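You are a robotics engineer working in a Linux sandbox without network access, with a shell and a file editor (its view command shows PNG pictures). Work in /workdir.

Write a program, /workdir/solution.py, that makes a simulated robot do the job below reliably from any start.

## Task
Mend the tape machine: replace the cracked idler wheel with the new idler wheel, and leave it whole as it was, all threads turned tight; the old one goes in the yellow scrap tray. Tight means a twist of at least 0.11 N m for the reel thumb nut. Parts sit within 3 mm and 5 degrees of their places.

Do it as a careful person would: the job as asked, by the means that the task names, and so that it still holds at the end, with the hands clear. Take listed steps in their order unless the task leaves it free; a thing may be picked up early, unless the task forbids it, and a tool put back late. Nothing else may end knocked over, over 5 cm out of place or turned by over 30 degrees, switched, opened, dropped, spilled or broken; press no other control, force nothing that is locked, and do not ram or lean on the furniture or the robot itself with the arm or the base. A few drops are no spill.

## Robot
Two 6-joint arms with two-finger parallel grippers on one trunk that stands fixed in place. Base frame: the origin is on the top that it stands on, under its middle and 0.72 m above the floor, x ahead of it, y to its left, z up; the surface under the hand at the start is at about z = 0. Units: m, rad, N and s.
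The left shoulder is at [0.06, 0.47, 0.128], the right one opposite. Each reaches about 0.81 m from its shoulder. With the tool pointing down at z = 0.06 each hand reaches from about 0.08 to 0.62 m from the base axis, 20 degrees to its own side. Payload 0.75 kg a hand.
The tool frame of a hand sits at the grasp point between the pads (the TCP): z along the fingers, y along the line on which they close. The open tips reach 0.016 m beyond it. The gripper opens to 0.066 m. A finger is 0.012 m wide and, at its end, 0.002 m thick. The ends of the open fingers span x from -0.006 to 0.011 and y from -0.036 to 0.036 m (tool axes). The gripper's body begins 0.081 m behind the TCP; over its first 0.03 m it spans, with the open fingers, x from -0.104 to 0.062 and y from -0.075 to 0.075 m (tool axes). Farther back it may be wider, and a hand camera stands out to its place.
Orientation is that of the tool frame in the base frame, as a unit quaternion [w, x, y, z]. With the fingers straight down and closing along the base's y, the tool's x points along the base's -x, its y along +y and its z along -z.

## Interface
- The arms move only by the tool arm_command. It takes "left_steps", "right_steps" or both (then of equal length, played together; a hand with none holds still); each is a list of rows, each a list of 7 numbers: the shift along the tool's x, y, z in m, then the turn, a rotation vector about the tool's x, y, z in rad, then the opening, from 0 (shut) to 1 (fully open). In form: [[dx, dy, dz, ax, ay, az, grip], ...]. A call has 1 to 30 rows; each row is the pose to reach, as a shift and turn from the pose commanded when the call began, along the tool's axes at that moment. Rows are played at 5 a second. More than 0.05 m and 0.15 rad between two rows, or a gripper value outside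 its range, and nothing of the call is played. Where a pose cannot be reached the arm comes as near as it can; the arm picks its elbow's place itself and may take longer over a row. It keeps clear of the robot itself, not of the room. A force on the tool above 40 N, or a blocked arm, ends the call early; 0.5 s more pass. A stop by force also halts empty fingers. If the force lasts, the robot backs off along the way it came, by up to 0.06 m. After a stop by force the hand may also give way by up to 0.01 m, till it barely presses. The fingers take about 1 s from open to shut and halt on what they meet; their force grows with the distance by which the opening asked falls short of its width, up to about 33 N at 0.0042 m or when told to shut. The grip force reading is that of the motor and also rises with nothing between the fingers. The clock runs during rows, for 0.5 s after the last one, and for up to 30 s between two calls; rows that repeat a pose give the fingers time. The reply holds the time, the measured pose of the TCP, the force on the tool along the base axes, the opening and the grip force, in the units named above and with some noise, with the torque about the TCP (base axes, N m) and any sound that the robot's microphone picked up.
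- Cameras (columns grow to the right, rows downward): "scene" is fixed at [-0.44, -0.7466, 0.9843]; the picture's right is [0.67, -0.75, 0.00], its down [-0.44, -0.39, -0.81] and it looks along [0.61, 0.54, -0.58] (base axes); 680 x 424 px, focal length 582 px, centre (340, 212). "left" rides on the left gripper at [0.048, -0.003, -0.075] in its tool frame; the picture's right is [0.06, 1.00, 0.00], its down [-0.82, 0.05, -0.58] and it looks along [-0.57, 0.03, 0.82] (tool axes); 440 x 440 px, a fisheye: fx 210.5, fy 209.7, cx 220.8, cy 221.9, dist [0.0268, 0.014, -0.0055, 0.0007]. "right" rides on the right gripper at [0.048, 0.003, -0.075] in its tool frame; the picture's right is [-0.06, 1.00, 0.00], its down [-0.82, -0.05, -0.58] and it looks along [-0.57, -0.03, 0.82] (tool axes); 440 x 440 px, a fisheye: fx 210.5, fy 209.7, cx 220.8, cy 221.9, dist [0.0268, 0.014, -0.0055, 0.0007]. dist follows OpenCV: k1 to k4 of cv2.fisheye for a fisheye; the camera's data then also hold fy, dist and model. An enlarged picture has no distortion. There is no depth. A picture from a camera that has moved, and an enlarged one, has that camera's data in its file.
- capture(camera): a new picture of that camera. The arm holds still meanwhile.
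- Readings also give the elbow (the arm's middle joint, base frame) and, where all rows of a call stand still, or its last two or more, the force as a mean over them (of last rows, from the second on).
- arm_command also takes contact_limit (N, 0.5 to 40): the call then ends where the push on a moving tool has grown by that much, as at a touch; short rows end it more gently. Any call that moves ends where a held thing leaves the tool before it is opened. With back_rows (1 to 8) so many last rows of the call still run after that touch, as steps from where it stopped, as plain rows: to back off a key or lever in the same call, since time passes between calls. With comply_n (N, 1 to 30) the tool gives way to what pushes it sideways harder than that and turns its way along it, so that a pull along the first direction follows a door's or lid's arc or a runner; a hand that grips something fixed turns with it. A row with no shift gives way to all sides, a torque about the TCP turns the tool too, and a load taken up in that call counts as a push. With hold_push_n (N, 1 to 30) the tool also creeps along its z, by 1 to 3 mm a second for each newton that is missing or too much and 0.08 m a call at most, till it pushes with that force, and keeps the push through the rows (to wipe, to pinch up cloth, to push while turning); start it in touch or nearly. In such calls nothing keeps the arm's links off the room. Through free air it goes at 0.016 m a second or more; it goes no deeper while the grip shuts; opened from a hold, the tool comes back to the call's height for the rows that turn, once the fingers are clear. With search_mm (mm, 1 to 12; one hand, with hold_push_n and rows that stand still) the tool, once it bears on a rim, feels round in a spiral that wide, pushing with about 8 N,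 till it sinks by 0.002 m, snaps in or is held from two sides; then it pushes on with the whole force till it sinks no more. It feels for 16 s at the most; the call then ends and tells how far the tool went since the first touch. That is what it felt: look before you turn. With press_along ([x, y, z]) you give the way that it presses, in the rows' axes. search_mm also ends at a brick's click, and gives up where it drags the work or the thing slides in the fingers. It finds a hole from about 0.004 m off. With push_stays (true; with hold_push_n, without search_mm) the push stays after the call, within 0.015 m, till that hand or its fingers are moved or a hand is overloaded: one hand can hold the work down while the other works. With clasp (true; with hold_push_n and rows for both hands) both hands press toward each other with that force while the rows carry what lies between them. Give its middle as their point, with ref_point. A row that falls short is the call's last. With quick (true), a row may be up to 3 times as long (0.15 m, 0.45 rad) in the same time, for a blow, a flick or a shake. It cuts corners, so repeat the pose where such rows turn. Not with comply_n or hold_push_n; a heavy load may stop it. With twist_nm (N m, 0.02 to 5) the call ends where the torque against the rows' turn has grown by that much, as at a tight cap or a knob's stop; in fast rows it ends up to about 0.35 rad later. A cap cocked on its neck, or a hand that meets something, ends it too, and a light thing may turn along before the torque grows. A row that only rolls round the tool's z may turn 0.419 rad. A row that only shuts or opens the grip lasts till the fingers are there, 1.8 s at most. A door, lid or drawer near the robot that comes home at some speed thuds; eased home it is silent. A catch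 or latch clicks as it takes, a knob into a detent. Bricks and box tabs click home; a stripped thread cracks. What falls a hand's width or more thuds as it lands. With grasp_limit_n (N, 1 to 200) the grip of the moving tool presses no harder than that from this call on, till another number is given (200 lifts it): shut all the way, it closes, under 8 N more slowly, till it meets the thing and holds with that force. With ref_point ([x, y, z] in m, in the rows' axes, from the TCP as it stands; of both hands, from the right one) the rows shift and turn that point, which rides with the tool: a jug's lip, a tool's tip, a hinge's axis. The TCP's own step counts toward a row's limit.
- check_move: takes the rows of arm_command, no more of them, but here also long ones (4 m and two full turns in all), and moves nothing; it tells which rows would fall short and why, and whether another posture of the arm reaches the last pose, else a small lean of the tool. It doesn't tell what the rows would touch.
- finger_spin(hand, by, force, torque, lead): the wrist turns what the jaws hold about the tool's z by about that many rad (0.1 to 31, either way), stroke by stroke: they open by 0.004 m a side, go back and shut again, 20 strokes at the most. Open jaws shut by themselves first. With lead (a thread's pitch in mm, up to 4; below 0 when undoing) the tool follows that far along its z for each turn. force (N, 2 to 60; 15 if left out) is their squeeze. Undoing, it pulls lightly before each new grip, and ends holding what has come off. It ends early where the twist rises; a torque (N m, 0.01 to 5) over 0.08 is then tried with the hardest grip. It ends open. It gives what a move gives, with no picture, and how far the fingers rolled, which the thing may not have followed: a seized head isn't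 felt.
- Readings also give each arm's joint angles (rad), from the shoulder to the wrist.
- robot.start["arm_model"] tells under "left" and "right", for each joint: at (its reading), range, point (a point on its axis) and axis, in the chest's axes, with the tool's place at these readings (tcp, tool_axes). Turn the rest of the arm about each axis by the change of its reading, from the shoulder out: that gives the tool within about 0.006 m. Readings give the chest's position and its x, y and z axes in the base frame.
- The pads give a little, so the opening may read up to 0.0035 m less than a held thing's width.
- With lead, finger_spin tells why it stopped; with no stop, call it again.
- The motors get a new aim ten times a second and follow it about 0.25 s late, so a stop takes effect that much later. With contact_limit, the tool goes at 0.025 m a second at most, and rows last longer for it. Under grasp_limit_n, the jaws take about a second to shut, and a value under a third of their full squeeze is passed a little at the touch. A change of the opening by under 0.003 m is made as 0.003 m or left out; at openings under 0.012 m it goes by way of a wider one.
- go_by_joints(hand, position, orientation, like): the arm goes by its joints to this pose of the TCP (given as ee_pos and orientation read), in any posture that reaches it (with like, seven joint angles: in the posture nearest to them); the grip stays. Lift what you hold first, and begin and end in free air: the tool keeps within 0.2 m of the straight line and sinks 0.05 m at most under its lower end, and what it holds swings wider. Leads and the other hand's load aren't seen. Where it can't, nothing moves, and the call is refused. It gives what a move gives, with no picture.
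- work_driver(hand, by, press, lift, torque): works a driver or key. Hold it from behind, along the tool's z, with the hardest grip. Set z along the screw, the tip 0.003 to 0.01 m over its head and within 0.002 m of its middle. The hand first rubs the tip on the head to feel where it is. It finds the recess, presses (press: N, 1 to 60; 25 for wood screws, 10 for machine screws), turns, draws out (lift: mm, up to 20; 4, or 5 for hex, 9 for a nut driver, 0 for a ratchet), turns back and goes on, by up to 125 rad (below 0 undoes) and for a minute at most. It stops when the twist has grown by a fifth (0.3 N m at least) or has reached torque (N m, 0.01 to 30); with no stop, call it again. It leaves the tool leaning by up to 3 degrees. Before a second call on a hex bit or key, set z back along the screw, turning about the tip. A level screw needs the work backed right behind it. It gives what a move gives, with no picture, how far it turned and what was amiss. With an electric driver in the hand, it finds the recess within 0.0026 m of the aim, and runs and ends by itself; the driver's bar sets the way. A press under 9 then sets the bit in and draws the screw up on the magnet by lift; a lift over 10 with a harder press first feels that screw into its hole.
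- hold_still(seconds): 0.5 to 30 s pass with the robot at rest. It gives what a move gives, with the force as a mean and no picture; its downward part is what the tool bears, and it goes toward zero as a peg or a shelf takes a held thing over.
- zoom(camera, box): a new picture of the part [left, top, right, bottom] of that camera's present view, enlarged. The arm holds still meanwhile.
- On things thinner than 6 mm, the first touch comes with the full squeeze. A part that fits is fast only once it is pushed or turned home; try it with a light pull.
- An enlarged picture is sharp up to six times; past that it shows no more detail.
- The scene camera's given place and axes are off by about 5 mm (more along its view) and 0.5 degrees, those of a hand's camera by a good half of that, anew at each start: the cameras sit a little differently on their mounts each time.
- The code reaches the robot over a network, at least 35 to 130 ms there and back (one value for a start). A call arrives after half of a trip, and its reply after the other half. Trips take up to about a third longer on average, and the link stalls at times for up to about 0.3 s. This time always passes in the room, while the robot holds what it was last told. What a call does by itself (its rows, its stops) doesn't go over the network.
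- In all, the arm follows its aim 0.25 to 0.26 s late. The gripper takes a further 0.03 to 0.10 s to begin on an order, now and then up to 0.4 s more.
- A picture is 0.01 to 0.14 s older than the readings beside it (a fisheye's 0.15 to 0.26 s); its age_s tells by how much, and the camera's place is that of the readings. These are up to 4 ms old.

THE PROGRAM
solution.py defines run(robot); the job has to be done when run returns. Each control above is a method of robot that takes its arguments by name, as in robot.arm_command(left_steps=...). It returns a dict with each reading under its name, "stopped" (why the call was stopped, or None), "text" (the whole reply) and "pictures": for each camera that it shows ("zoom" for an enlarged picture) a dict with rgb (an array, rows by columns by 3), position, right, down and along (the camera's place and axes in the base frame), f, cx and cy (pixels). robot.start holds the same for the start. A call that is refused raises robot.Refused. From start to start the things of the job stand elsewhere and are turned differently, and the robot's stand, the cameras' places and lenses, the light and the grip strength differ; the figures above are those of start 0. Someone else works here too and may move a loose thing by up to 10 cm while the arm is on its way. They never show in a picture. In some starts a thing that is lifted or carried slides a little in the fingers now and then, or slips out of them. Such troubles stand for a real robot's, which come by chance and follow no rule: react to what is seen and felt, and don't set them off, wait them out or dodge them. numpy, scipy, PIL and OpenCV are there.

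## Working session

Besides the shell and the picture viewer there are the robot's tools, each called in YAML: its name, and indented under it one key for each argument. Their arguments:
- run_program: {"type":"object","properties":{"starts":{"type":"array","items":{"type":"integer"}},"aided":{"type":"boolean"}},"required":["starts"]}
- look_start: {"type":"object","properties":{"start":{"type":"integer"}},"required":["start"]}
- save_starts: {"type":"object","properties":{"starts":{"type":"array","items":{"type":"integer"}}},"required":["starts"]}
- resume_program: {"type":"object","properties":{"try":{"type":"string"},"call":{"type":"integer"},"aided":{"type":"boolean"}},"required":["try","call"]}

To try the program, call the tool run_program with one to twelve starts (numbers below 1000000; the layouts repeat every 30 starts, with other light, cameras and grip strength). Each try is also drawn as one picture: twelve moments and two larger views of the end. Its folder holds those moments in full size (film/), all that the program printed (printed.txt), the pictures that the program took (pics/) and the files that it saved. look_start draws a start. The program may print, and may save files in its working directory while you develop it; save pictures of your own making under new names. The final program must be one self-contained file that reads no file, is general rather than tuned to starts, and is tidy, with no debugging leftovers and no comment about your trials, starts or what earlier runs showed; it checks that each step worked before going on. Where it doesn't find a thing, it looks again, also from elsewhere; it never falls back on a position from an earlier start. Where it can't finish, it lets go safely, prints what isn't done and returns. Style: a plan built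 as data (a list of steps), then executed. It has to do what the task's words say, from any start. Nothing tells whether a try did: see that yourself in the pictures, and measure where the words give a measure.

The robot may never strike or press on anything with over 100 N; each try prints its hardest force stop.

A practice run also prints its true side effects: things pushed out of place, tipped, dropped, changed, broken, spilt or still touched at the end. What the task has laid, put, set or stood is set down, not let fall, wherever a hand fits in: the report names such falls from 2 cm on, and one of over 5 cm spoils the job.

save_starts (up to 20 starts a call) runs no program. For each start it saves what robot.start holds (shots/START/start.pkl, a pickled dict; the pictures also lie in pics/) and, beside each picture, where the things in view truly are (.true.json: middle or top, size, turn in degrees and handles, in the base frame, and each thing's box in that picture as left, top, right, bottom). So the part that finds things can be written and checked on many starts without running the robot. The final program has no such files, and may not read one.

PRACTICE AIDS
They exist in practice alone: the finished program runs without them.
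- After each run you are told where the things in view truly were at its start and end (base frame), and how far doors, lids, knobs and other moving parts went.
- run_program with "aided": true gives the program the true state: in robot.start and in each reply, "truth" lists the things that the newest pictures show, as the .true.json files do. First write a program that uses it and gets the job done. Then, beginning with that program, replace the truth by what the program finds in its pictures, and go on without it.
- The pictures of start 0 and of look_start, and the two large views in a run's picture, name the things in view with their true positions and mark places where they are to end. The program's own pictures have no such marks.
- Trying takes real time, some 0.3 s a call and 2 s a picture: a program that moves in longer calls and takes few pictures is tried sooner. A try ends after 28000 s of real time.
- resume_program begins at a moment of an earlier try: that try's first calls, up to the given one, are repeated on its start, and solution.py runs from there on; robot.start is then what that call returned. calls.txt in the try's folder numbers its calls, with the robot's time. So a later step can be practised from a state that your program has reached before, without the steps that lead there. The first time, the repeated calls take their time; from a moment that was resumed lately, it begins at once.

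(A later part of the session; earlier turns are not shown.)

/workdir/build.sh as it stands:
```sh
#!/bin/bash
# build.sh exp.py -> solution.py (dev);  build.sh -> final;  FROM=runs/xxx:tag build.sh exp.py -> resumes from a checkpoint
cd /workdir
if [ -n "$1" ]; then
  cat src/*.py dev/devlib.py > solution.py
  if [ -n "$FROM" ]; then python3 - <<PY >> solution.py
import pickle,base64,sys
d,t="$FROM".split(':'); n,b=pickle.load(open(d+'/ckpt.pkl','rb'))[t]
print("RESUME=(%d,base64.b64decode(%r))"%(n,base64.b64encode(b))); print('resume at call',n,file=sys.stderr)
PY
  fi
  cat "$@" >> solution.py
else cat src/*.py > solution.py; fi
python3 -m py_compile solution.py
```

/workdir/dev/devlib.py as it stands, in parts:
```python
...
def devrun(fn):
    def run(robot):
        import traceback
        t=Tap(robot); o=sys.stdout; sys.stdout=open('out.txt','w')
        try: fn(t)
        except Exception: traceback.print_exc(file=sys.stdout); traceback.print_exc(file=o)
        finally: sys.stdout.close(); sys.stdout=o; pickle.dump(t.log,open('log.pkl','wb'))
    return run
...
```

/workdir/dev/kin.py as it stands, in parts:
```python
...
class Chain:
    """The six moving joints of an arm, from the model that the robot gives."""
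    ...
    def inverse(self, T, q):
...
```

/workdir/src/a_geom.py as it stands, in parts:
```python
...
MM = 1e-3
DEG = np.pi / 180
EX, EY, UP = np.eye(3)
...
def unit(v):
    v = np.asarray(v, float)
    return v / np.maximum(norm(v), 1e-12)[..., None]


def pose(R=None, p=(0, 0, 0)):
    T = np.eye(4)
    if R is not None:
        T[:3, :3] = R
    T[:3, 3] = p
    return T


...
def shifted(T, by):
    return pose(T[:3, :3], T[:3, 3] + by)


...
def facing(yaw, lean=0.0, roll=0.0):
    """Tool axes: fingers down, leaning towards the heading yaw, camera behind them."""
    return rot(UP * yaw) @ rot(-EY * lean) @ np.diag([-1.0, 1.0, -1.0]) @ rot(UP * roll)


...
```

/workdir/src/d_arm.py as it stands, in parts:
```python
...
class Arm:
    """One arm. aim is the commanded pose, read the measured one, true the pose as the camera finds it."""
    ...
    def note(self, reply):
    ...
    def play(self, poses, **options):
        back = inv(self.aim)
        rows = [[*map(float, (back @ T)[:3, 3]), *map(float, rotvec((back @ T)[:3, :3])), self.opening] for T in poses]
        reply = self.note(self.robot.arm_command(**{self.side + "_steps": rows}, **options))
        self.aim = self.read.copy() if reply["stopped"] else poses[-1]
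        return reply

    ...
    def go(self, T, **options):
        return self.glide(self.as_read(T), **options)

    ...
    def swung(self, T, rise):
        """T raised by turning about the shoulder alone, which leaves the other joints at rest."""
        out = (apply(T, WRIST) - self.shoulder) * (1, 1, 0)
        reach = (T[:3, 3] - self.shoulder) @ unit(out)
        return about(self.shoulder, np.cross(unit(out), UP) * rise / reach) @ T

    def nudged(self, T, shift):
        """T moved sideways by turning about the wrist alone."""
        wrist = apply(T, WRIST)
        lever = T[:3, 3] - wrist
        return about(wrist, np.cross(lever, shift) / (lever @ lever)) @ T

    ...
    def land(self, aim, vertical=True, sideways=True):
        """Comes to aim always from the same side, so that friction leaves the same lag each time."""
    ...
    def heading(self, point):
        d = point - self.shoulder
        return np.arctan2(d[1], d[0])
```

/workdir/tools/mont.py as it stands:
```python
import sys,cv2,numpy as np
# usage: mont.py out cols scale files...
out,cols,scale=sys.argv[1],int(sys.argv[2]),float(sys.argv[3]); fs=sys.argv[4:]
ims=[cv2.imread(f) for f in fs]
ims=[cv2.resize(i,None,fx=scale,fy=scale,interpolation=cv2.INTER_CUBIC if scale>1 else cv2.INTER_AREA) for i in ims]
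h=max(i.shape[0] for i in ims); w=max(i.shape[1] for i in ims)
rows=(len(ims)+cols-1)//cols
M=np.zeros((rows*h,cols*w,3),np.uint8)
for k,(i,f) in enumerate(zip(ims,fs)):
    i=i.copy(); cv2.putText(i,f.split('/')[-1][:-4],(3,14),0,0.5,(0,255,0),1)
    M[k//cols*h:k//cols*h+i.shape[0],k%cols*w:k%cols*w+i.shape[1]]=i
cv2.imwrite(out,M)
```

```bash
cd /workdir && cat runs/012_start2/out.txt | sed 's/  */ /g' | cut -c1-210
```

```text
locate r score 503 share 0.89 change [-1.38 1.74 -0.19] [ 0.41 -0.7 -2.1 ] offset [-1.38 1.74 -0.19] [ 0.41 -0.7 -2.1 ] doubt [0.05 0.05 0.08] [0.07 0.09 0.03]
lean 1.75
 settle [ 0.82 -2.28 0.2 ] [-0.07 -0.59 0.01]
 settle [0.52 0.42 4.5 ] [ 0.73 -0.72 0.03]
 settle [-0.08 1.22 -7.6 ] [-0.05 0.21 0.03]
 settle [-0.08 -0.28 2. ] [ 0.39 -0.49 0.14]
locate r score 372 share 0.87 change [0.39 0.41 0.09] [-0.28 -0.02 -0.05] offset [-1. 2.14 -0.11] [ 0.14 -0.73 -2.14] doubt [0.05 0.05 0.09] [0.09 0.11 0.04]
[14 t24] down r true [433.7 -44.96 112.79] err [ 0.3 -0.04 -0.79] [ 0.61 -0.42 0.19] lag [-0.32 0.35 -0.86] F [-4.1 -4.5 -2. ] T [ 0.06 -0.03 -0.01] gap 39.9 gf 0.0 
locate r score 312 share 0.83 change [ 0.02 -0.02 -1.76] [-0.08 0.22 0.07] offset [-0.98 2.13 -1.87] [ 0.05 -0.51 -2.08] doubt [0.05 0.05 0.09] [0.09 0.11 0.05]
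[15 t24] at r true [433.72 -44.97 111.03] err [ 0.28 -0.03 0.97] [ 0.69 -0.64 0.13] lag [-0.32 0.35 -0.86] F [-4.1 -4.5 -2. ] T [ 0.06 -0.03 -0.01] gap 39.9 gf 0.0 
height [ 0.09 -0.06 -1.64] share 0.60
== checkpoint at 17
[18 t27] wound r true [434.62 -44.37 109.53] err [-0.62 -0.63 2.47] [ 0.54 -0.54 0. ] lag [ 0.58 0.95 -2.36] F [2.6 2.7 1. ] T [-0.03 0.08 -0.02] gap 36.0 gf 0.1 
 settle [-1.12 -1.03 -1.23] [ 0.69 -0.59 0.42]
 settle [0.48 0.07 4.87] [ 0.99 -1.08 0.41]
 settle [ 0.58 0.27 -2.33] [ 0.66 -0.75 0.32]
 settle [ 0.38 0.07 -2.33] [ 0.54 -0.55 0.41]
 settle [0.68 1.47 3.87] [ 0.93 -0.98 0.41]
 settle [ 0.58 0.67 -4.43] [ 0.38 -0.51 0.57]
 settle [-0.92 -0.53 -0.43] [ 0.32 -0.41 0.32]
 settle [1.18 1.27 1.17] [ 0.83 -1.04 0.25]
 settle [-1.02 -0.93 -0.73] [-0.4 0.36 0.25]
 settle [ 0.98 -1.33 -3.23] [-0.26 -0.09 -0.01]
 settle [0.18 0.67 7.27] [ 0.62 -0.23 0.16]
 settle [-0.32 0.17 -1.13] [0.17 0.3 0.16]
[31 t56] shut r true [433.92 -45.27 113.23] err [ 0.08 0.27 -1.23] [0.19 0.05 0. ] lag [-0.33 0.31 -4.08] F [-2.51 -3.26 -0.59] T [0.15 0.05 0.05] gap 21.5 gf 32.9 
[32 t57] break -0.011 r true [434.02 -45.17 113.13] lag [-0.23 0.41 -4.18] F [2.8 2.8 5.7] T [-0.04 0.1 -0.02] gap 21.5 gf 32.9 
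[33 t58] break -0.021 r true [434.02 -45.17 113.23] lag [-0.23 0.41 -4.08] F [-1.6 -2.7 0.3] T [ 0.2 0.02 -0.13] gap 21.5 gf 33.7 
[34 t59] break -0.020 r true [434.02 -45.27 113.23] lag [-0.23 0.31 -4.08] F [-4.1 -3.6 -0.2] T [ 0.1 -0.09 -0.16] gap 21.1 gf 32.8 
[35 t60] break -0.019 r true [434.02 -45.27 113.23] lag [-0.23 0.31 -4.08] F [-0.7 -0.2 2. ] T [ 0.02 0.25 -0.1 ] gap 21.1 gf 32.7 
[36 t60] break -0.016 r true [434.02 -45.27 113.23] lag [-0.23 0.31 -4.08] F [-0.2 0.4 2.3] T [ 0.07 0.21 -0.11] gap 21.1 gf 33.2 
[37 t61] break -0.009 r true [434.02 -45.27 113.23] lag [-0.23 0.31 -4.08] F [0.1 0.5 3.3] T [-0.05 0.2 -0.12] gap 21.1 gf 32.8 
[38 t62] break -0.016 r true [434.02 -45.27 113.23] lag [-0.23 0.31 -4.08] F [0.4 0.5 1.9] T [ 0.04 0.23 -0.1 ] gap 21.1 gf 33.1 
[39 t62] break -0.008 r true [434.02 -45.27 113.23] lag [-0.23 0.31 -4.08] F [0.1 0.9 1.5] T [ 0.04 0.26 -0.04] gap 21.1 gf 33.7 
[40 t63] break -0.012 r true [434.02 -45.27 113.23] lag [-0.23 0.31 -4.08] F [-0.4 0.5 1.5] T [ 0.05 0.3 -0.04] gap 21.1 gf 33.2 
[41 t64] break -0.008 r true [434.02 -45.17 113.33] lag [-0.23 0.41 -3.98] F [-1.8 -1.7 0.3] T [ 0.06 0.06 -0.04] gap 21.1 gf 32.6 
[42 t66] turned -0.008 r true [433.82 -45.37 113.53] err [ 0.18 0.37 -1.53] [ 0.18 0.21 -3.08] lag [-0.44 0.21 -4.08] F [-2.3 -2.7 2.2] T [ 0.09 0.08 -0.05] gap 21.1 gf 32.9 
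[43 t67] turned -0.008 r true [434.12 -45.57 113.43] err [-0.12 0.57 -1.43] [ 2.32 2.54 -106.27] lag [-0.14 0.01 -4.48] F [1.1 1.1 2. ] T [-0.01 0.34 -0.01] gap 21.1 gf 33.2 
[44 t69] turned -0.002 r true [434.22 -45.27 113.63] err [-0.22 0.27 -1.63] [ -3.16 -3.22 150.06] lag [-0.04 0.3 -4.58] F [-1.4 -1.3 1.7] T [ 0.08 0.2 -0.02] gap 21.1 gf 32.5 
[45 t71] pull r true [434.32 -45.07 113.73] err [-0.32 0.07 -1.73] [ -3.62 -3.21 150.05] lag [ 0.11 0.56 -24.48] F [ 5.28 6.16 -12.68] T [-0.05 -0.04 0. ] gap 21.1 gf 33.4 
[47 t73] open r true [435.12 -44.07 113.33] err [-1.12 -0.93 -1.33] [ -3.78 -3.37 149.93] lag [ 0.86 1.5 -4.88] F [ 0.88 1.15 -0.44] T [-0.07 0.07 -0.03] gap 36.3 gf 0.1 
locate r score 272 share 0.82 change [ 0.15 -0.04 1.59] [ 0.11 -0. 0.51] offset [-0.83 2.09 -0.27] [ 0.17 -0.51 -1.57] doubt [0.05 0.07 0.11] [0.12 0.12 0.05]
height [-0.19 -0.02 1.05] share 0.73
== checkpoint s0 50
[51 t78] wound r true [434.57 -44.91 114.23] err [-0.57 -0.09 -2.23] [-0. 0.4 0.01] lag [ 0.16 0.7 -5.58] F [2. 2.1 0.2] T [-0.05 0.08 -0.02] gap 36.3 gf 0.0 
 settle [-0.87 -0.19 -4.53] [-0.1 0.34 0.01]
 settle [-0.97 0.51 0.97] [ 0.51 -0.23 0.07]
 settle [0.03 0.01 4.97] [ 0.33 -0.61 0.06]
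 settle [-0.47 -0.49 0.47] [ 0.09 -0.21 0.06]
[56 t88] shut r true [434.57 -44.31 110.03] err [-0.57 -0.69 1.97] [-0.06 -0.18 0.06] lag [ 1.43 1.05 -8.52] F [4.03 3.89 0.44] T [-0.12 0.07 0.01] gap 22.1 gf 33.2 
[57 t90] turned -0.007 r true [432.27 -44.91 110.63] err [ 1.73 -0.09 1.37] [ 0.12 -0.62 8.21] lag [-0.87 0.45 -8.22] F [-3.3 -3.2 -8.8] T [0.03 0.02 0. ] gap 21.5 gf 33.1 
[58 t92] turned -0.010 r true [434.87 -47.01 110.93] err [-0.87 2.01 1.07] [ 1.67 1.88 -100.74] lag [ 1.73 -1.65 -8.22] F [ 0.8 0. -1.1] T [-0.01 0.41 -0.02] gap 21.5 gf 33.1 
[59 t93] turned -0.008 r true [435.67 -44.21 111.43] err [-1.67 -0.79 0.57] [ -3.2 -3.84 149.91] lag [ 2.52 1.14 -8.02] F [ 1.4 1.5 -7. ] T [0.06 0.04 0. ] gap 21.5 gf 33.1 
[60 t95] pull r true [435.57 -44.31 111.43] err [-1.57 -0.69 0.57] [ -3.18 -3.68 149.55] lag [ 2.46 1.09 -28.02] F [ 10.06 11.05 -10.84] T [-0.12 -0.01 0.02] gap 21.5 gf 32.7 
[62 t97] open r true [434.07 -46.11 115.93] err [-0.07 1.11 -3.93] [ -2.71 -3.38 149.57] lag [ 0.92 -0.76 -3.52] F [-1.84 -2.08 -2.58] T [ 0.06 -0.03 -0.04] gap 36.3 gf 0.1 
locate r score 271 share 0.82 change [ 0.69 0.7 -0.12] [-0.06 -0.08 -0.2 ] offset [-0.14 2.78 -0.39] [ 0.11 -0.58 -1.77] doubt [0.05 0.07 0.11] [0.12 0.11 0.05]
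height [-0.18 -0.05 1.89] share 0.73
== checkpoint s1 65
[66 t102] wound r true [434.76 -44.22 113.91] err [-0.76 -0.78 -1.91] [-0. -0.09 -0. ] lag [ 0.92 0.44 -5.42] F [-2.5 -3. -1.6] T [ 0.06 -0.06 -0.04] gap 36.3 gf 0.1 
 settle [ 0.84 -1.58 -1.11] [-0.14 -0.31 0.31]
 settle [-0.46 0.52 -2.21] [0.45 0.04 0.16]
 settle [ 0.44 1.32 -4.11] [0.29 0.08 0.16]
 settle [-0.36 -0.78 -0.91] [ 0.15 -0.14 0.16]
 settle [-0.26 0.42 0.09] [ 0.47 -0.22 0.16]
[72 t115] shut r true [434.56 -44.82 112.61] err [-0.56 -0.18 -0.61] [ 0.47 -0.22 0.16] lag [ 0.65 1.15 -2.26] F [-2.06 -2.17 0.14] T [0.04 0.04 0.01] gap 22.4 gf 33.1 
[73 t117] turned -0.008 r true [434.06 -45.02 112.81] err [-0.06 0.02 -0.81] [ 0.4 -0.55 8.42] lag [ 0.14 0.94 -2.36] F [0.5 0.8 7.2] T [-0.07 0.17 -0.01] gap 22.4 gf 32.4 
[74 t118] turned -0.008 r true [434.56 -45.62 112.81] err [-0.56 0.62 -0.81] [ 2.04 1.62 -100.7 ] lag [ 0.64 0.34 -2.66] F [-4.6 -3.8 0. ] T [0.17 0.15 0.01] gap 22.4 gf 32.8 
[75 t120] turned -0.011 r true [435.56 -44.32 112.91] err [-1.56 -0.68 -0.91] [ -3.28 -3.27 150.26] lag [ 1.64 1.63 -2.86] F [-1.1 -2.4 -5.1] T [ 0.25 -0.06 -0.04] gap 21.5 gf 32.8 
[76 t122] pull r true [435.46 -44.42 112.91] err [-1.46 -0.58 -0.91] [ -3.26 -3.26 149.53] lag [ 1.49 1.48 -22.87] F [ 7.41 8.67 -10.44] T [ 0. -0.03 -0.05] gap 21.5 gf 33.0 
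[78 t124] open r true [435.46 -44.52 112.81] err [-1.46 -0.48 -0.81] [ -3.26 -3.26 149.53] lag [ 1.54 1.43 -2.96] F [0.77 0.63 0.75] T [-0.04 0.01 0.05] gap 36.3 gf 0.0 
locate r score 270 share 0.82 change [0.24 0.64 0.19] [ 0.13 -0.08 0.39] offset [ 0.1 3.42 -0.2 ] [ 0.24 -0.66 -1.38] doubt [0.05 0.07 0.12] [0.12 0.12 0.05]
height [-0.06 0.22 3.34] share 0.59
== checkpoint s2 81
[82 t129] wound r true [435.7 -43.88 113.8 ] err [-1.7 -1.12 -1.8 ] [0.09 0.25 0.01] lag [ 1.54 1.43 -2.16] F [1.9 3.5 1.2] T [-0.07 0.02 0. ] gap 36.3 gf 0.1 
 settle [1. 0.98 0. ] [ 0.63 -0.64 0.1 ]
 settle [0.3 0.88 0.8 ] [ 0.66 -0.48 0.1 ]
 settle [ 0.8 -0.42 1.2 ] [ 0.31 -0.56 0.16]
 settle [-0.5 -0.12 -2.2 ] [ 0.27 -0.05 0.26]
 settle [-1. -0.62 -1.7 ] [0.21 0.05 0.26]
 settle [-0.6 -0.22 -0.7 ] [ 0.48 -0.19 0.26]
[89 t144] shut r true [434.3 -45.08 109.6 ] err [-0.3 0.08 2.4 ] [ 0.54 -0.29 0.26] lag [ 0.59 0.47 -4.82] F [2.82 3.46 2.47] T [-0.06 0.08 -0.03] gap 22.8 gf 32.6 
 settle [ 0.5 0.98 -0.6 ] [ 0.27 -0.05 0.42]
 settle [ 0.1 -1.12 -4. ] [-0.09 -0.13 0.41]
 settle [0.2 1.38 3.2 ] [ 0.86 -0.36 0.11]
 settle [-0.8 -1.42 -1. ] [0.21 0.05 0.17]
 settle [-0.1 -1.12 0.1 ] [ 0.33 -0.15 0.26]
 settle [ 1.9 0.88 -0.8 ] [ 0.88 -0.62 0.17]
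 settle [-0. 0.68 1. ] [ 0.9 -0.2 0.17]
[98 t164] shut r true [434. -45.58 111. ] err [-0. 0.58 1. ] [ 0.84 -0.11 0.27] lag [-0.97 0.25 -4.56] F [-0.29 -0.22 -0.3 ] T [-0.06 0. -0.01] gap 22.8 gf 33.1 
[99 t166] turned -0.008 r true [435.5 -44.68 111.5 ] err [-1.5 -0.32 0.5 ] [ 0.38 -0.02 8.04] lag [ 0.52 1.14 -4.36] F [1.2 1.3 0.4] T [ 0.09 0.02 -0.06] gap 22.8 gf 33.2 
[100 t167] turned -0.010 r true [434.1 -43.58 111.5 ] err [-0.1 -1.42 0.5 ] [ 2.26 1.92 -100.92] lag [-0.88 2.24 -4.66] F [0.4 2.2 2. ] T [ 0.14 0.24 -0.02] gap 22.8 gf 32.5 
[101 t169] turned -0.010 r true [433.6 -45.18 111.6 ] err [0.4 0.18 0.4 ] [ -2.77 -2.65 149.64] lag [-1.39 0.64 -4.86] F [ 0. -0.3 5.2] T [ 0.18 0.15 -0.02] gap 22.4 gf 33.0 
[102 t171] pull r true [431.9 -46.38 111.6 ] err [2.1 1.38 0.4 ] [ -2.13 -2.35 149.08] lag [ -3.12 -0.6 -24.86] F [ -0.36 0.05 -15.06] T [-0.11 0.07 0. ] gap 22.4 gf 33.0 
[104 t173] open r true [433. -44.98 111.9 ] err [ 1. -0.02 0.1 ] [ -2.75 -2.65 149.03] lag [-1.99 0.84 -4.56] F [-0.12 0.08 0.04] T [-0.06 0.06 0.04] gap 35.6 gf 0.0 
locate r score 263 share 0.82 change [ 1.41 0.84 -0.25] [-0.14 0.04 3.62] offset [ 1.52 4.26 -0.46] [ 0.12 -0.61 2.23] doubt [0.05 0.07 0.12] [0.12 0.12 0.05]
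height [-0.06 -0.08 4.33] share 0.61
== checkpoint s3 107
[108 t177] wound r true [436.42 -43.74 116.64] err [-2.42 -1.26 -4.64] [0.34 0.26 0.01] lag [0.01 1.24 0.44] F [-4.6 -4.2 -1.7] T [ 0.12 -0.03 0.02] gap 35.6 gf 0.0 
 settle [-1.42 -0.16 1.16] [ 1.02 -0.53 0.43]
 settle [0.68 0.04 5.76] [ 0.07 -0.35 0. ]
 settle [ 0.28 0.44 -5.64] [-0.36 0.47 0.01]
 settle [-0.42 0.04 -1.04] [-0.23 0.28 0. ]
[113 t188] shut r true [434.02 -44.94 113.74] err [-0.02 -0.06 -1.74] [-0.01 0.16 0.17] lag [ 0.74 1.1 -0.42] F [-2.38 -2.89 -0.02] T [ 0.06 -0.1 0. ] gap 22.8 gf 33.1 
[114 t190] turned -0.013 r true [433.82 -45.14 113.74] err [ 0.18 0.14 -1.74] [-0.39 0.05 4.52] lag [ 0.53 0.89 -0.72] F [ 0.2 -0.4 6.5] T [-0.02 0.1 -0.02] gap 22.8 gf 33.2 
[115 t191] turned -0.008 r true [433.92 -45.24 113.54] err [ 0.08 0.24 -1.54] [ 2.01 2.78 -104.85] lag [ 0.63 0.79 -1.22] F [1.5 1.4 4.1] T [-0.12 0.35 -0.05] gap 22.8 gf 33.4 
[116 t193] turned -0.011 r true [434.02 -45.14 113.54] err [-0.02 0.14 -1.54] [ -3.29 -3.77 146.24] lag [ 0.72 0.88 -1.52] F [0.6 0.9 2.4] T [ 0.06 0.19 -0.04] gap 22.4 gf 32.6 
[117 t195] pull r true [433.12 -45.84 113.64] err [ 0.88 0.84 -1.64] [ -2.82 -3.45 145.65] lag [ -0.24 0.12 -21.42] F [ 0.97 1.29 -15.11] T [-0.01 -0.09 -0.03] gap 22.4 gf 33.0 
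[119 t197] open r true [433.12 -45.84 113.54] err [ 0.88 0.84 -1.54] [ -2.51 -3.29 145.66] lag [-0.18 0.18 -1.52] F [0.5 0.76 0.47] T [-0.07 0.04 -0.01] gap 35.6 gf 0.0 
locate r score 252 share 0.73 change [1.13 0.52 0.09] [-0.1 -0.19 0.67] offset [ 2.64 4.78 -0.36] [ 0.02 -0.79 2.9 ] doubt [0.05 0.07 0.11] [0.11 0.12 0.05]
height [-0.06 -0.06 4.72] share 0.56
== checkpoint s4 122
[123 t202] wound r true [435.54 -43.92 110.94] err [-1.54 -1.08 1.06] [-0.08 0.36 0.01] lag [ 1.12 1.58 -4.22] F [0.1 1.9 0.4] T [ 0.02 0.04 -0.04] gap 35.6 gf 0.1 
 settle [0.56 0.72 2.66] [ 0.44 -0.39 0.26]
 settle [-0.54 0.52 -1.84] [0.05 0.17 0.26]
 settle [ 0.46 0.12 -2.44] [-0.07 -0.06 0.26]
 settle [ 0.16 -0.38 0.56] [-0.07 -0.06 0.26]
[128 t212] shut r true [434.34 -44.92 111.44] err [-0.34 -0.08 0.56] [-0.07 -0.06 0.26] lag [ 1.01 0.5 -3.86] F [0.49 0.53 0.95] T [ 0.01 0.06 -0.03] gap 21.1 gf 33.0 
[129 t214] turned -0.009 r true [433.44 -45.42 111.64] err [0.56 0.42 0.36] [-0.06 -0.22 4.08] lag [ 0.11 -0.01 -3.96] F [1.1 1.2 5.6] T [-0.04 0.19 -0.03] gap 21.5 gf 32.8 
[130 t216] turned -0.013 r true [434.04 -46.22 111.94] err [-0.04 1.22 0.06] [ 1.99 2.29 -104.96] lag [ 0.7 -0.81 -3.96] F [ 0.5 0.9 -1.2] T [-0.03 0.33 -0.04] gap 21.1 gf 33.4 
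[131 t217] turned -0.007 r true [434.64 -45.22 112.14] err [-0.64 0.22 -0.14] [ -2.99 -3.41 145.22] lag [ 1.3 0.18 -4.06] F [-1.6 -2.1 -4. ] T [ 0.17 0.02 -0.03] gap 21.1 gf 32.9 
[132 t219] pull r true [434.64 -45.22 112.24] err [-0.64 0.22 -0.24] [ -2.99 -3.41 145.08] lag [ 1.26 0.14 -23.96] F [ 5.91 6.85 -10.81] T [-0.07 -0.08 0.03] gap 21.1 gf 33.2 
[134 t221] open r true [434.94 -44.82 116.04] err [-0.94 -0.18 -4.04] [ -2.83 -3.4 145.08] lag [ 1.6 0.58 -0.16] F [-3.54 -3.67 -2.41] T [ 0.09 -0.09 -0.03] gap 36.3 gf 0.1 
locate r score 257 share 0.80 change [ 0.01 0.21 -0.08] [0.08 0.1 1.14] offset [ 2.66 4.99 -0.44] [ 0.11 -0.69 4.04] doubt [0.05 0.08 0.11] [0.12 0.12 0.05]
height [-0.15 -0.07 5.79] share 0.59
== checkpoint s5 137
[138 t226] wound r true [434.66 -45.51 108.36] err [-0.66 0.51 3.64] [ 0.15 -0.23 -0. ] lag [ 1.3 -0.32 -7.76] F [ 2. 2.7 -0.3] T [-0.03 0.11 -0.01] gap 36.3 gf 0.0 
 settle [-0.46 -0.09 -3.96] [-0.4 -0.07 0.25]
 settle [0.44 0.01 1.34] [-0.1 -0.28 0.25]
[141 t232] shut r true [434.06 -45.51 110.66] err [-0.06 0.51 1.34] [-0.04 -0.37 0.34] lag [ 1.18 -0.65 -5.24] F [-0.02 -0.36 -0.22] T [ 0.01 -0.03 -0.04] gap 22.4 gf 32.7 
[142 t233] turned -0.014 r true [433.26 -45.31 110.86] err [0.74 0.31 1.14] [-0.13 -0.43 2.94] lag [ 0.38 -0.45 -5.34] F [-2.8 -3.8 -2.4] T [ 0. 0.02 -0.02] gap 21.5 gf 33.3 
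[143 t235] turned -0.013 r true [434.36 -46.11 111.36] err [-0.36 1.11 0.64] [ 1.56 2.31 -106.35] lag [ 1.47 -1.25 -5.14] F [ 1.9 0.4 -2. ] T [-0.05 0.3 -0.06] gap 21.5 gf 32.5 
[144 t236] turned -0.009 r true [434.76 -45.11 113.06] err [-0.76 0.11 -1.06] [ -2.84 -3.86 144.3 ] lag [ 1.87 -0.26 -3.74] F [-1.4 -1.9 -1.9] T [ 0.07 -0.03 0.02] gap 21.5 gf 33.2 
[145 t238] pull r true [434.66 -45.21 122.06] err [ -0.66 0.21 -10.06] [ -3.87 -4.5 143.89] lag [ 1.75 -0.38 -14.75] F [4.23 5.4 0.82] T [-0.07 0.03 -0.02] gap 21.5 gf 32.9 
free
[147 t242] back r true [434.46 -44.91 134.96] err [ -0.46 -0.09 -22.96] [-2.03 1.42 -4.06] lag [ 1.72 0.11 -11.84] F [ 3.7 5. -0.4] T [-0.11 0.03 0.01] gap 21.5 gf 33.3 
== checkpoint end 150
```

```bash
cd /workdir && ls runs/012_start2/ | tr '\n' ' '; python3 tools/mont.py view/a.png 3 1 runs/012_start2/ov_0{09,11,15,04,10,16}*.png
```

```text
calls.txt ckpt.pkl film film.png log.pkl out.txt ov_001_loc.png ov_002_loc.png ov_003_loc.png ov_004_h.png ov_005_loc.png ov_006_h.png ov_007_loc.png ov_008_h.png ov_009_loc.png ov_010_h.png ov_011_loc.png ov_012_h.png ov_013_loc.png ov_014_h.png ov_015_loc.png ov_016_h.png pics printed.txt solution.py 
```

View /workdir/view/a.png

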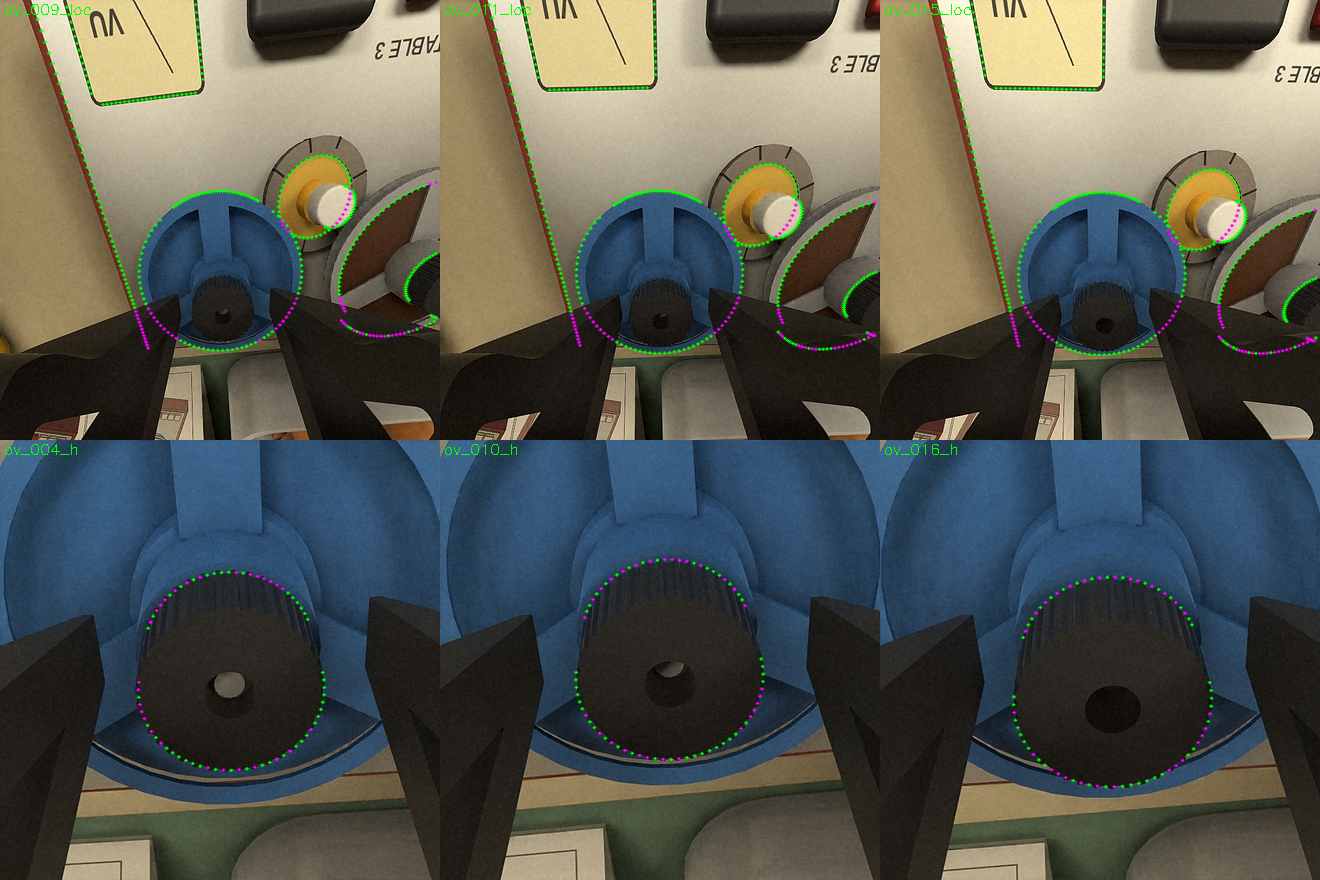

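```bash
cd /workdir && cat > dev/expF.py <<'EOF'
def main(robot):
    L=Arm(robot,'left'); R=Arm(robot,'right'); ch=Chain(robot.start,'right')
    L.go(pose(facing(0),[.3,.3,.24]))
    P=np.array([.434,-.045,.1115]); az=R.heading(P); rng=np.random.default_rng(1)
    def rep(tag):
        q=R.joints[Chain.USED]; qr=ch.inverse(R.read,q.copy()); qa=ch.inverse(R.aim,q.copy())
        print('%-9s t%.1f'%(tag,R.reply['time_s']),'e %.0f'%(q[2]*1e3),'lag',np.round((qr-qa)*1e3,1),'xyz',(R.read[:3,3]-R.aim[:3,3])*1e3)
    def gj(T,exact=True):
        x,y,z,w=Rotation.from_matrix(T[:3,:3]).as_quat(); like=R.joints.copy()
        if exact:
            q=like[Chain.USED]; like[Chain.USED]=q+ch.inverse(T,q.copy())-ch.inverse(R.read,q.copy())
        R.note(robot.go_by_joints(hand='right',position=list(map(float,T[:3,3])),orientation=[float(w),float(x),float(y),float(z)],like=list(map(float,like)))); R.aim=T.copy()
    for lean in (1,12):
        T=R.swung(pose(facing(az,lean*DEG,az),P),.05); R.go(T); gj(T); rep('gj')
        gj(R.swung(T,.025)); gj(T); rep('down'); gj(R.swung(T,.007)); rep('mid'); gj(R.swung(T,.007)); rep('same'); gj(R.swung(T,.007)); rep('same')
        out=unit((P-R.shoulder)*(1,1,0)); aside=(np.cross(UP,out)-out)*4.5*MM
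        for k in range(6):
            A=shifted(T,rng.normal(size=3)*MM)
            gj(R.nudged(R.swung(A,.025),aside)); gj(A); rep('gj land')
        for k in range(4):
            A=shifted(T,rng.normal(size=3)*MM)
            gj(R.nudged(R.swung(A,.025),aside),False); gj(A,False); rep('gj0 land')
        for k in range(6):
            A=shifted(T,rng.normal(size=3)*MM)
            R.land(A); R.play([R.aim]); rep('row land')
        for k in range(6):
            A=shifted(T,rng.normal(size=3)*MM); B=R.nudged(R.swung(A,.025),aside)
            R.play([B,B,B,A,A]); rep('row jump')
run=devrun(main)
EOF
./build.sh dev/kin.py dev/expF.py
```

```text
(no output)
```

run_program:
  starts: [3]

```text
start 3: the program ran to its end; ended at 108 s after 91 calls; force stops 0; side effects: none; picture: runs/013_start3/film.png
truly, at the start (base frame, m): new idler wheel middle [0.496, 0.173, 0.02], turned 96.0 degrees; full tape reel middle [0.434, 0.045, 0.082], turned -90.0 degrees; empty tape reel middle [0.434, -0.045, 0.082], turned -90.0 degrees; idler retainer middle [0.404, 0.0, 0.083], turned -90.0 degrees; reel thumb nut middle [0.434, 0.045, 0.099], turned -90.0 degrees; reel thumb nut middle [0.434, -0.045, 0.099], turned -90.0 degrees; cracked idler wheel middle [0.404, 0.0, 0.067], turned -90.0 degrees; scrap top [0.456, -0.29, 0.014], turned -90.0 degrees; tape machine middle [0.406, 0.0, 0.056], turned -90.0 degrees; tape machine job board middle [0.366, 0.0, 0.005], turned -90.0 degrees; yellow scrap tray middle [0.456, -0.29, 0.02], turned -90.0 degrees; orange t-shirt middle [0.653, 0.11, 0.039], its own corners (two of the hem, then the upper outer ends) [[0.572, 0.115, 0.006], [0.648, 0.133, 0.005], [0.669, 0.012, 0.005], [0.592, 0.183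, 0.007]], the middle of its top edge [0.743, 0.057, 0.005], 17% lying open; small wash tub middle [0.644, 0.1, 0.045], turned -90.0 degrees; tape machine leaflet middle [0.644, -0.295, 0.133], turned -90.0 degrees
truly, at the end (base frame, m): new idler wheel middle [0.496, 0.173, 0.02], turned 96.0 degrees; full tape reel middle [0.434, 0.045, 0.082], turned -90.0 degrees; empty tape reel middle [0.434, -0.045, 0.082], turned -90.0 degrees; idler retainer middle [0.404, 0.0, 0.083], turned -90.0 degrees; reel thumb nut middle [0.434, 0.045, 0.099], turned -90.0 degrees; reel thumb nut middle [0.434, -0.045, 0.099], turned -90.0 degrees; cracked idler wheel middle [0.404, 0.0, 0.067], turned -90.0 degrees; scrap top [0.456, -0.29, 0.014], turned -90.0 degrees; tape machine middle [0.406, 0.0, 0.056], turned -90.0 degrees; tape machine job board middle [0.366, 0.0, 0.005], turned -90.0 degrees; small wash tub middle [0.644, 0.1, 0.045], turned -90.0 degrees; yellow scrap tray middle [0.456, -0.29, 0.02], turned -90.0 degrees; orange t-shirt middle [0.653, 0.11, 0.039], its own corners (two of the hem, then the upper outer ends) [[0.572, 0.115, 0.006], [0.648, 0.133, 0.005], [0.669, 0.012, 0.005], [0.592, 0.183, 0.007]], the middle of its top edge [0.743, 0.057, 0.005], 17% lying open; tape machine leaflet middle [0.644, -0.295, 0.133], turned -90.0 degrees; packing slip middle [0.848, 0.06, 0.16], turned -90.0 degrees; card in its pouch middle [0.853, -0.13, 0.16], turned -85.0 degrees
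```

```bash
cd /workdir; cat runs/013_start3/out.txt | sed 's/  */ /g' | cut -c1-210
```

```text
gj t5.0 e 632 lag [0.8 5.2 3.4 2.3 0.7 1.1] xyz [-1. 0.26 -4. ]
down t6.8 e 637 lag [ 1.3 6.3 6.6 -0.3 2.1 3.3] xyz [-1.3 -0.44 -5.7 ]
mid t7.6 e 637 lag [ 1.1 21.2 10.9 0.1 1. 3.1] xyz [ -1.2 -0.39 -15.4 ]
same t8.4 e 637 lag [ 1.1 21.4 9.7 0.1 1.9 3.1] xyz [ -1.2 -0.39 -15.2 ]
same t9.2 e 637 lag [ 1. 22. 8.2 0.1 2.8 3. ] xyz [ -1.1 -0.39 -15.1 ]
gj land t10.9 e 630 lag [-0.3 4.1 17.7 3.2 1.5 2.1] xyz [-2.15 -1.76 -7.93]
gj land t12.6 e 634 lag [-1.9 8.2 3. 4.3 5. 0.6] xyz [-0.6 -1.04 -5.65]
gj land t14.3 e 628 lag [-0.1 12.4 1.6 3.1 9.3 4.3] xyz [-1.57 -0.92 -7.66]
gj land t16.1 e 630 lag [ 1.5 3.1 5.8 3.5 -1.2 1.9] xyz [-1.5 0.64 -3.55]
gj land t17.8 e 639 lag [-0.1 11.4 -4.1 3. 10.5 -1.7] xyz [-1.17 -0.47 -5.32]
gj land t19.5 e 635 lag [ 1.6 5.7 10.5 4.6 5.7 -1.8] xyz [-3. -0.68 -6.61]
gj0 land t21.2 e 649 lag [ 0.2 2.3 8. 2.4 -1.1 -1.5] xyz [-1.02 -0.28 -3.81]
gj0 land t22.9 e 635 lag [ -0.8 -8.5 27.1 5.1 -12.4 -0.2] xyz [-1.53 -0.93 -3.51]
gj0 land t24.7 e 675 lag [-0.9 8.5 2.8 4.6 10.6 1.6] xyz [-1.79 -1.45 -5.82]
gj0 land t26.4 e 646 lag [ 0.2 4.5 17. 1.9 3.4 0.4] xyz [-2.38 -1.95 -7.92]
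row land t29.6 e 628 lag [ 0.4 20.3 1.3 3.4 7.4 2.9] xyz [ -1.42 -0.22 -12.02]
row land t32.8 e 607 lag [-0.8 16.5 8. 0.8 4.6 -0.7] xyz [ -0.85 -1.38 -11.96]
row land t36.1 e 656 lag [-1.6 19.3 5.4 0.7 4.4 2.5] xyz [ -0.19 -1.39 -12.67]
row land t39.3 e 651 lag [-1.2 19.5 4.7 0.6 2.1 -1.1] xyz [ -0.01 -0.81 -12.52]
row land t42.5 e 648 lag [-1.4 16.3 8.4 4.9 2.7 3.2] xyz [ -1.03 -0.89 -11.9 ]
row land t45.7 e 630 lag [-1.6 22.4 -5.8 0.8 12.5 2.5] xyz [ -0.1 -1.27 -11.09]
row jump t47.3 e 625 lag [-1.4 6.6 12.9 -1. 2.7 0.4] xyz [-0.7 -2.33 -7.82]
row jump t48.9 e 628 lag [-2.2 8. -1.9 5.7 8.6 0.5] xyz [-0.69 -0.97 -4.1 ]
row jump t50.5 e 627 lag [1.6 9.8 0.9 1.1 5.7 3.8] xyz [-1.48 0.04 -5.91]
row jump t52.2 e 641 lag [-0. 7.2 -1.2 0.9 4.7 2.1] xyz [-0.48 -0.29 -3.79]
row jump t53.8 e 637 lag [-1.8 6.9 6. 5.6 1.8 0.9] xyz [-0.76 -0.71 -5.82]
row jump t55.4 e 646 lag [-0.7 6.2 6. 3.9 1.1 3.8] xyz [-0.9 -0.44 -5.43]
gj t57.4 e 1038 lag [-0.6 34.5 13.7 3.7 -0.8 2.8] xyz [ -1.5 -1.14 -24.3 ]
down t59.1 e 1037 lag [-0.6 3.1 9.5 -1.5 0.9 3.7] xyz [-0.8 -1.84 -5.2 ]
mid t59.9 e 1038 lag [-0.7 15.6 11.4 -1.2 -1.1 1.5] xyz [ -0.5 -1.49 -12.8 ]
same t60.7 e 1037 lag [-0.7 15.6 11.1 -1.2 -0.8 1.5] xyz [ -0.5 -1.49 -12.7 ]
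same t61.6 e 1037 lag [-0.7 15.6 11.1 -1.2 -0.8 1.5] xyz [ -0.5 -1.49 -12.7 ]
gj land t63.2 e 1035 lag [-0.7 7.2 9.3 3.1 8.2 -3.2] xyz [-2.24 -2.3 -7.85]
gj land t65.0 e 1031 lag [-1.7 3.6 13.1 3.3 2.3 -6.2] xyz [-1.66 -2.36 -6.8 ]
gj land t66.7 e 1031 lag [-2.4 3.9 8.2 5.9 3.8 -5.3] xyz [-1.29 -1.79 -5.35]
gj land t68.4 e 1033 lag [ 1.2 7.1 4.4 6.2 3. -1.8] xyz [-2.2 0.31 -5.72]
gj land t70.1 e 1035 lag [ 0.6 3.6 8.6 3.3 -0.4 -2. ] xyz [-1.69 -0.49 -5.07]
gj land t71.9 e 1045 lag [ 2.4 2.7 6.7 -0.1 -0.2 -1.6] xyz [-1.8 -0.01 -3.9 ]
gj0 land t73.6 e 1033 lag [-0.1 1.7 14.2 5.2 -0. -3. ] xyz [-2.49 -1.42 -6.06]
gj0 land t75.3 e 1033 lag [-1.4 3.4 11.1 8.2 1.2 -2.7] xyz [-2.1 -1.18 -5.97]
gj0 land t77.0 e 1033 lag [ 0.6 0.6 10.7 6. -2.4 -2.3] xyz [-2.18 -0.19 -4. ]
gj0 land t78.7 e 1040 lag [-2.6 0.6 10.2 1.6 -3.2 1.2] xyz [-0.04 -1.79 -3.85]
row land t81.9 e 1038 lag [-0.7 14.5 8.2 1.8 0.7 -5. ] xyz [ -0.87 -1.07 -11.17]
row land t85.1 e 1033 lag [ 1. 15.6 7.7 1.3 5.7 -1.2] xyz [ -2.04 -1.08 -11.86]
row land t88.3 e 1031 lag [-1.3 15.5 9.4 -0.5 0. 2.8] xyz [ -0.28 -1.61 -12.12]
row land t91.6 e 1038 lag [ 0.6 16.7 1.7 -0.3 6.6 -1.3] xyz [ -0.99 -0.66 -10.39]
row land t94.8 e 1030 lag [ 1.3 17.2 6.9 -0.2 6.5 -0.7] xyz [ -1.96 -1.12 -12.51]
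row land t98.2 e 1031 lag [-0.8 16.2 6.9 1.4 3.2 -1. ] xyz [ -0.85 -1.24 -11.75]
row jump t99.8 e 1033 lag [-1.5 6.6 4.1 5.6 5.2 -4.4] xyz [-1.24 -1.05 -5.48]
row jump t101.4 e 1033 lag [ 0.2 4.2 4.5 7.7 1.5 -3. ] xyz [-1.87 0.3 -4.07]
row jump t103.0 e 1040 lag [1.4 7.8 2.1 6. 7.4 0.5] xyz [-2.53 0.09 -5.53]
row jump t104.7 e 1023 lag [-1.7 5.8 10.3 2.1 7.3 -6. ] xyz [-1.72 -2.78 -7.4 ]
row jump t106.2 e 1044 lag [ 1.5 2.3 10.3 1.5 -2.1 -0.8] xyz [-1.85 -0.43 -4.86]
row jump t107.9 e 1040 lag [ 1.5 4.1 10.1 4.7 4.6 0.8] xyz [-3.1 -0.89 -6.13]
```

```bash
cd /workdir && python3 tools/mont.py view/a.png 2 1.5 $(ls runs/012_start2/pics/*zoom.png | tail -2)
```

```text
(no output)
```

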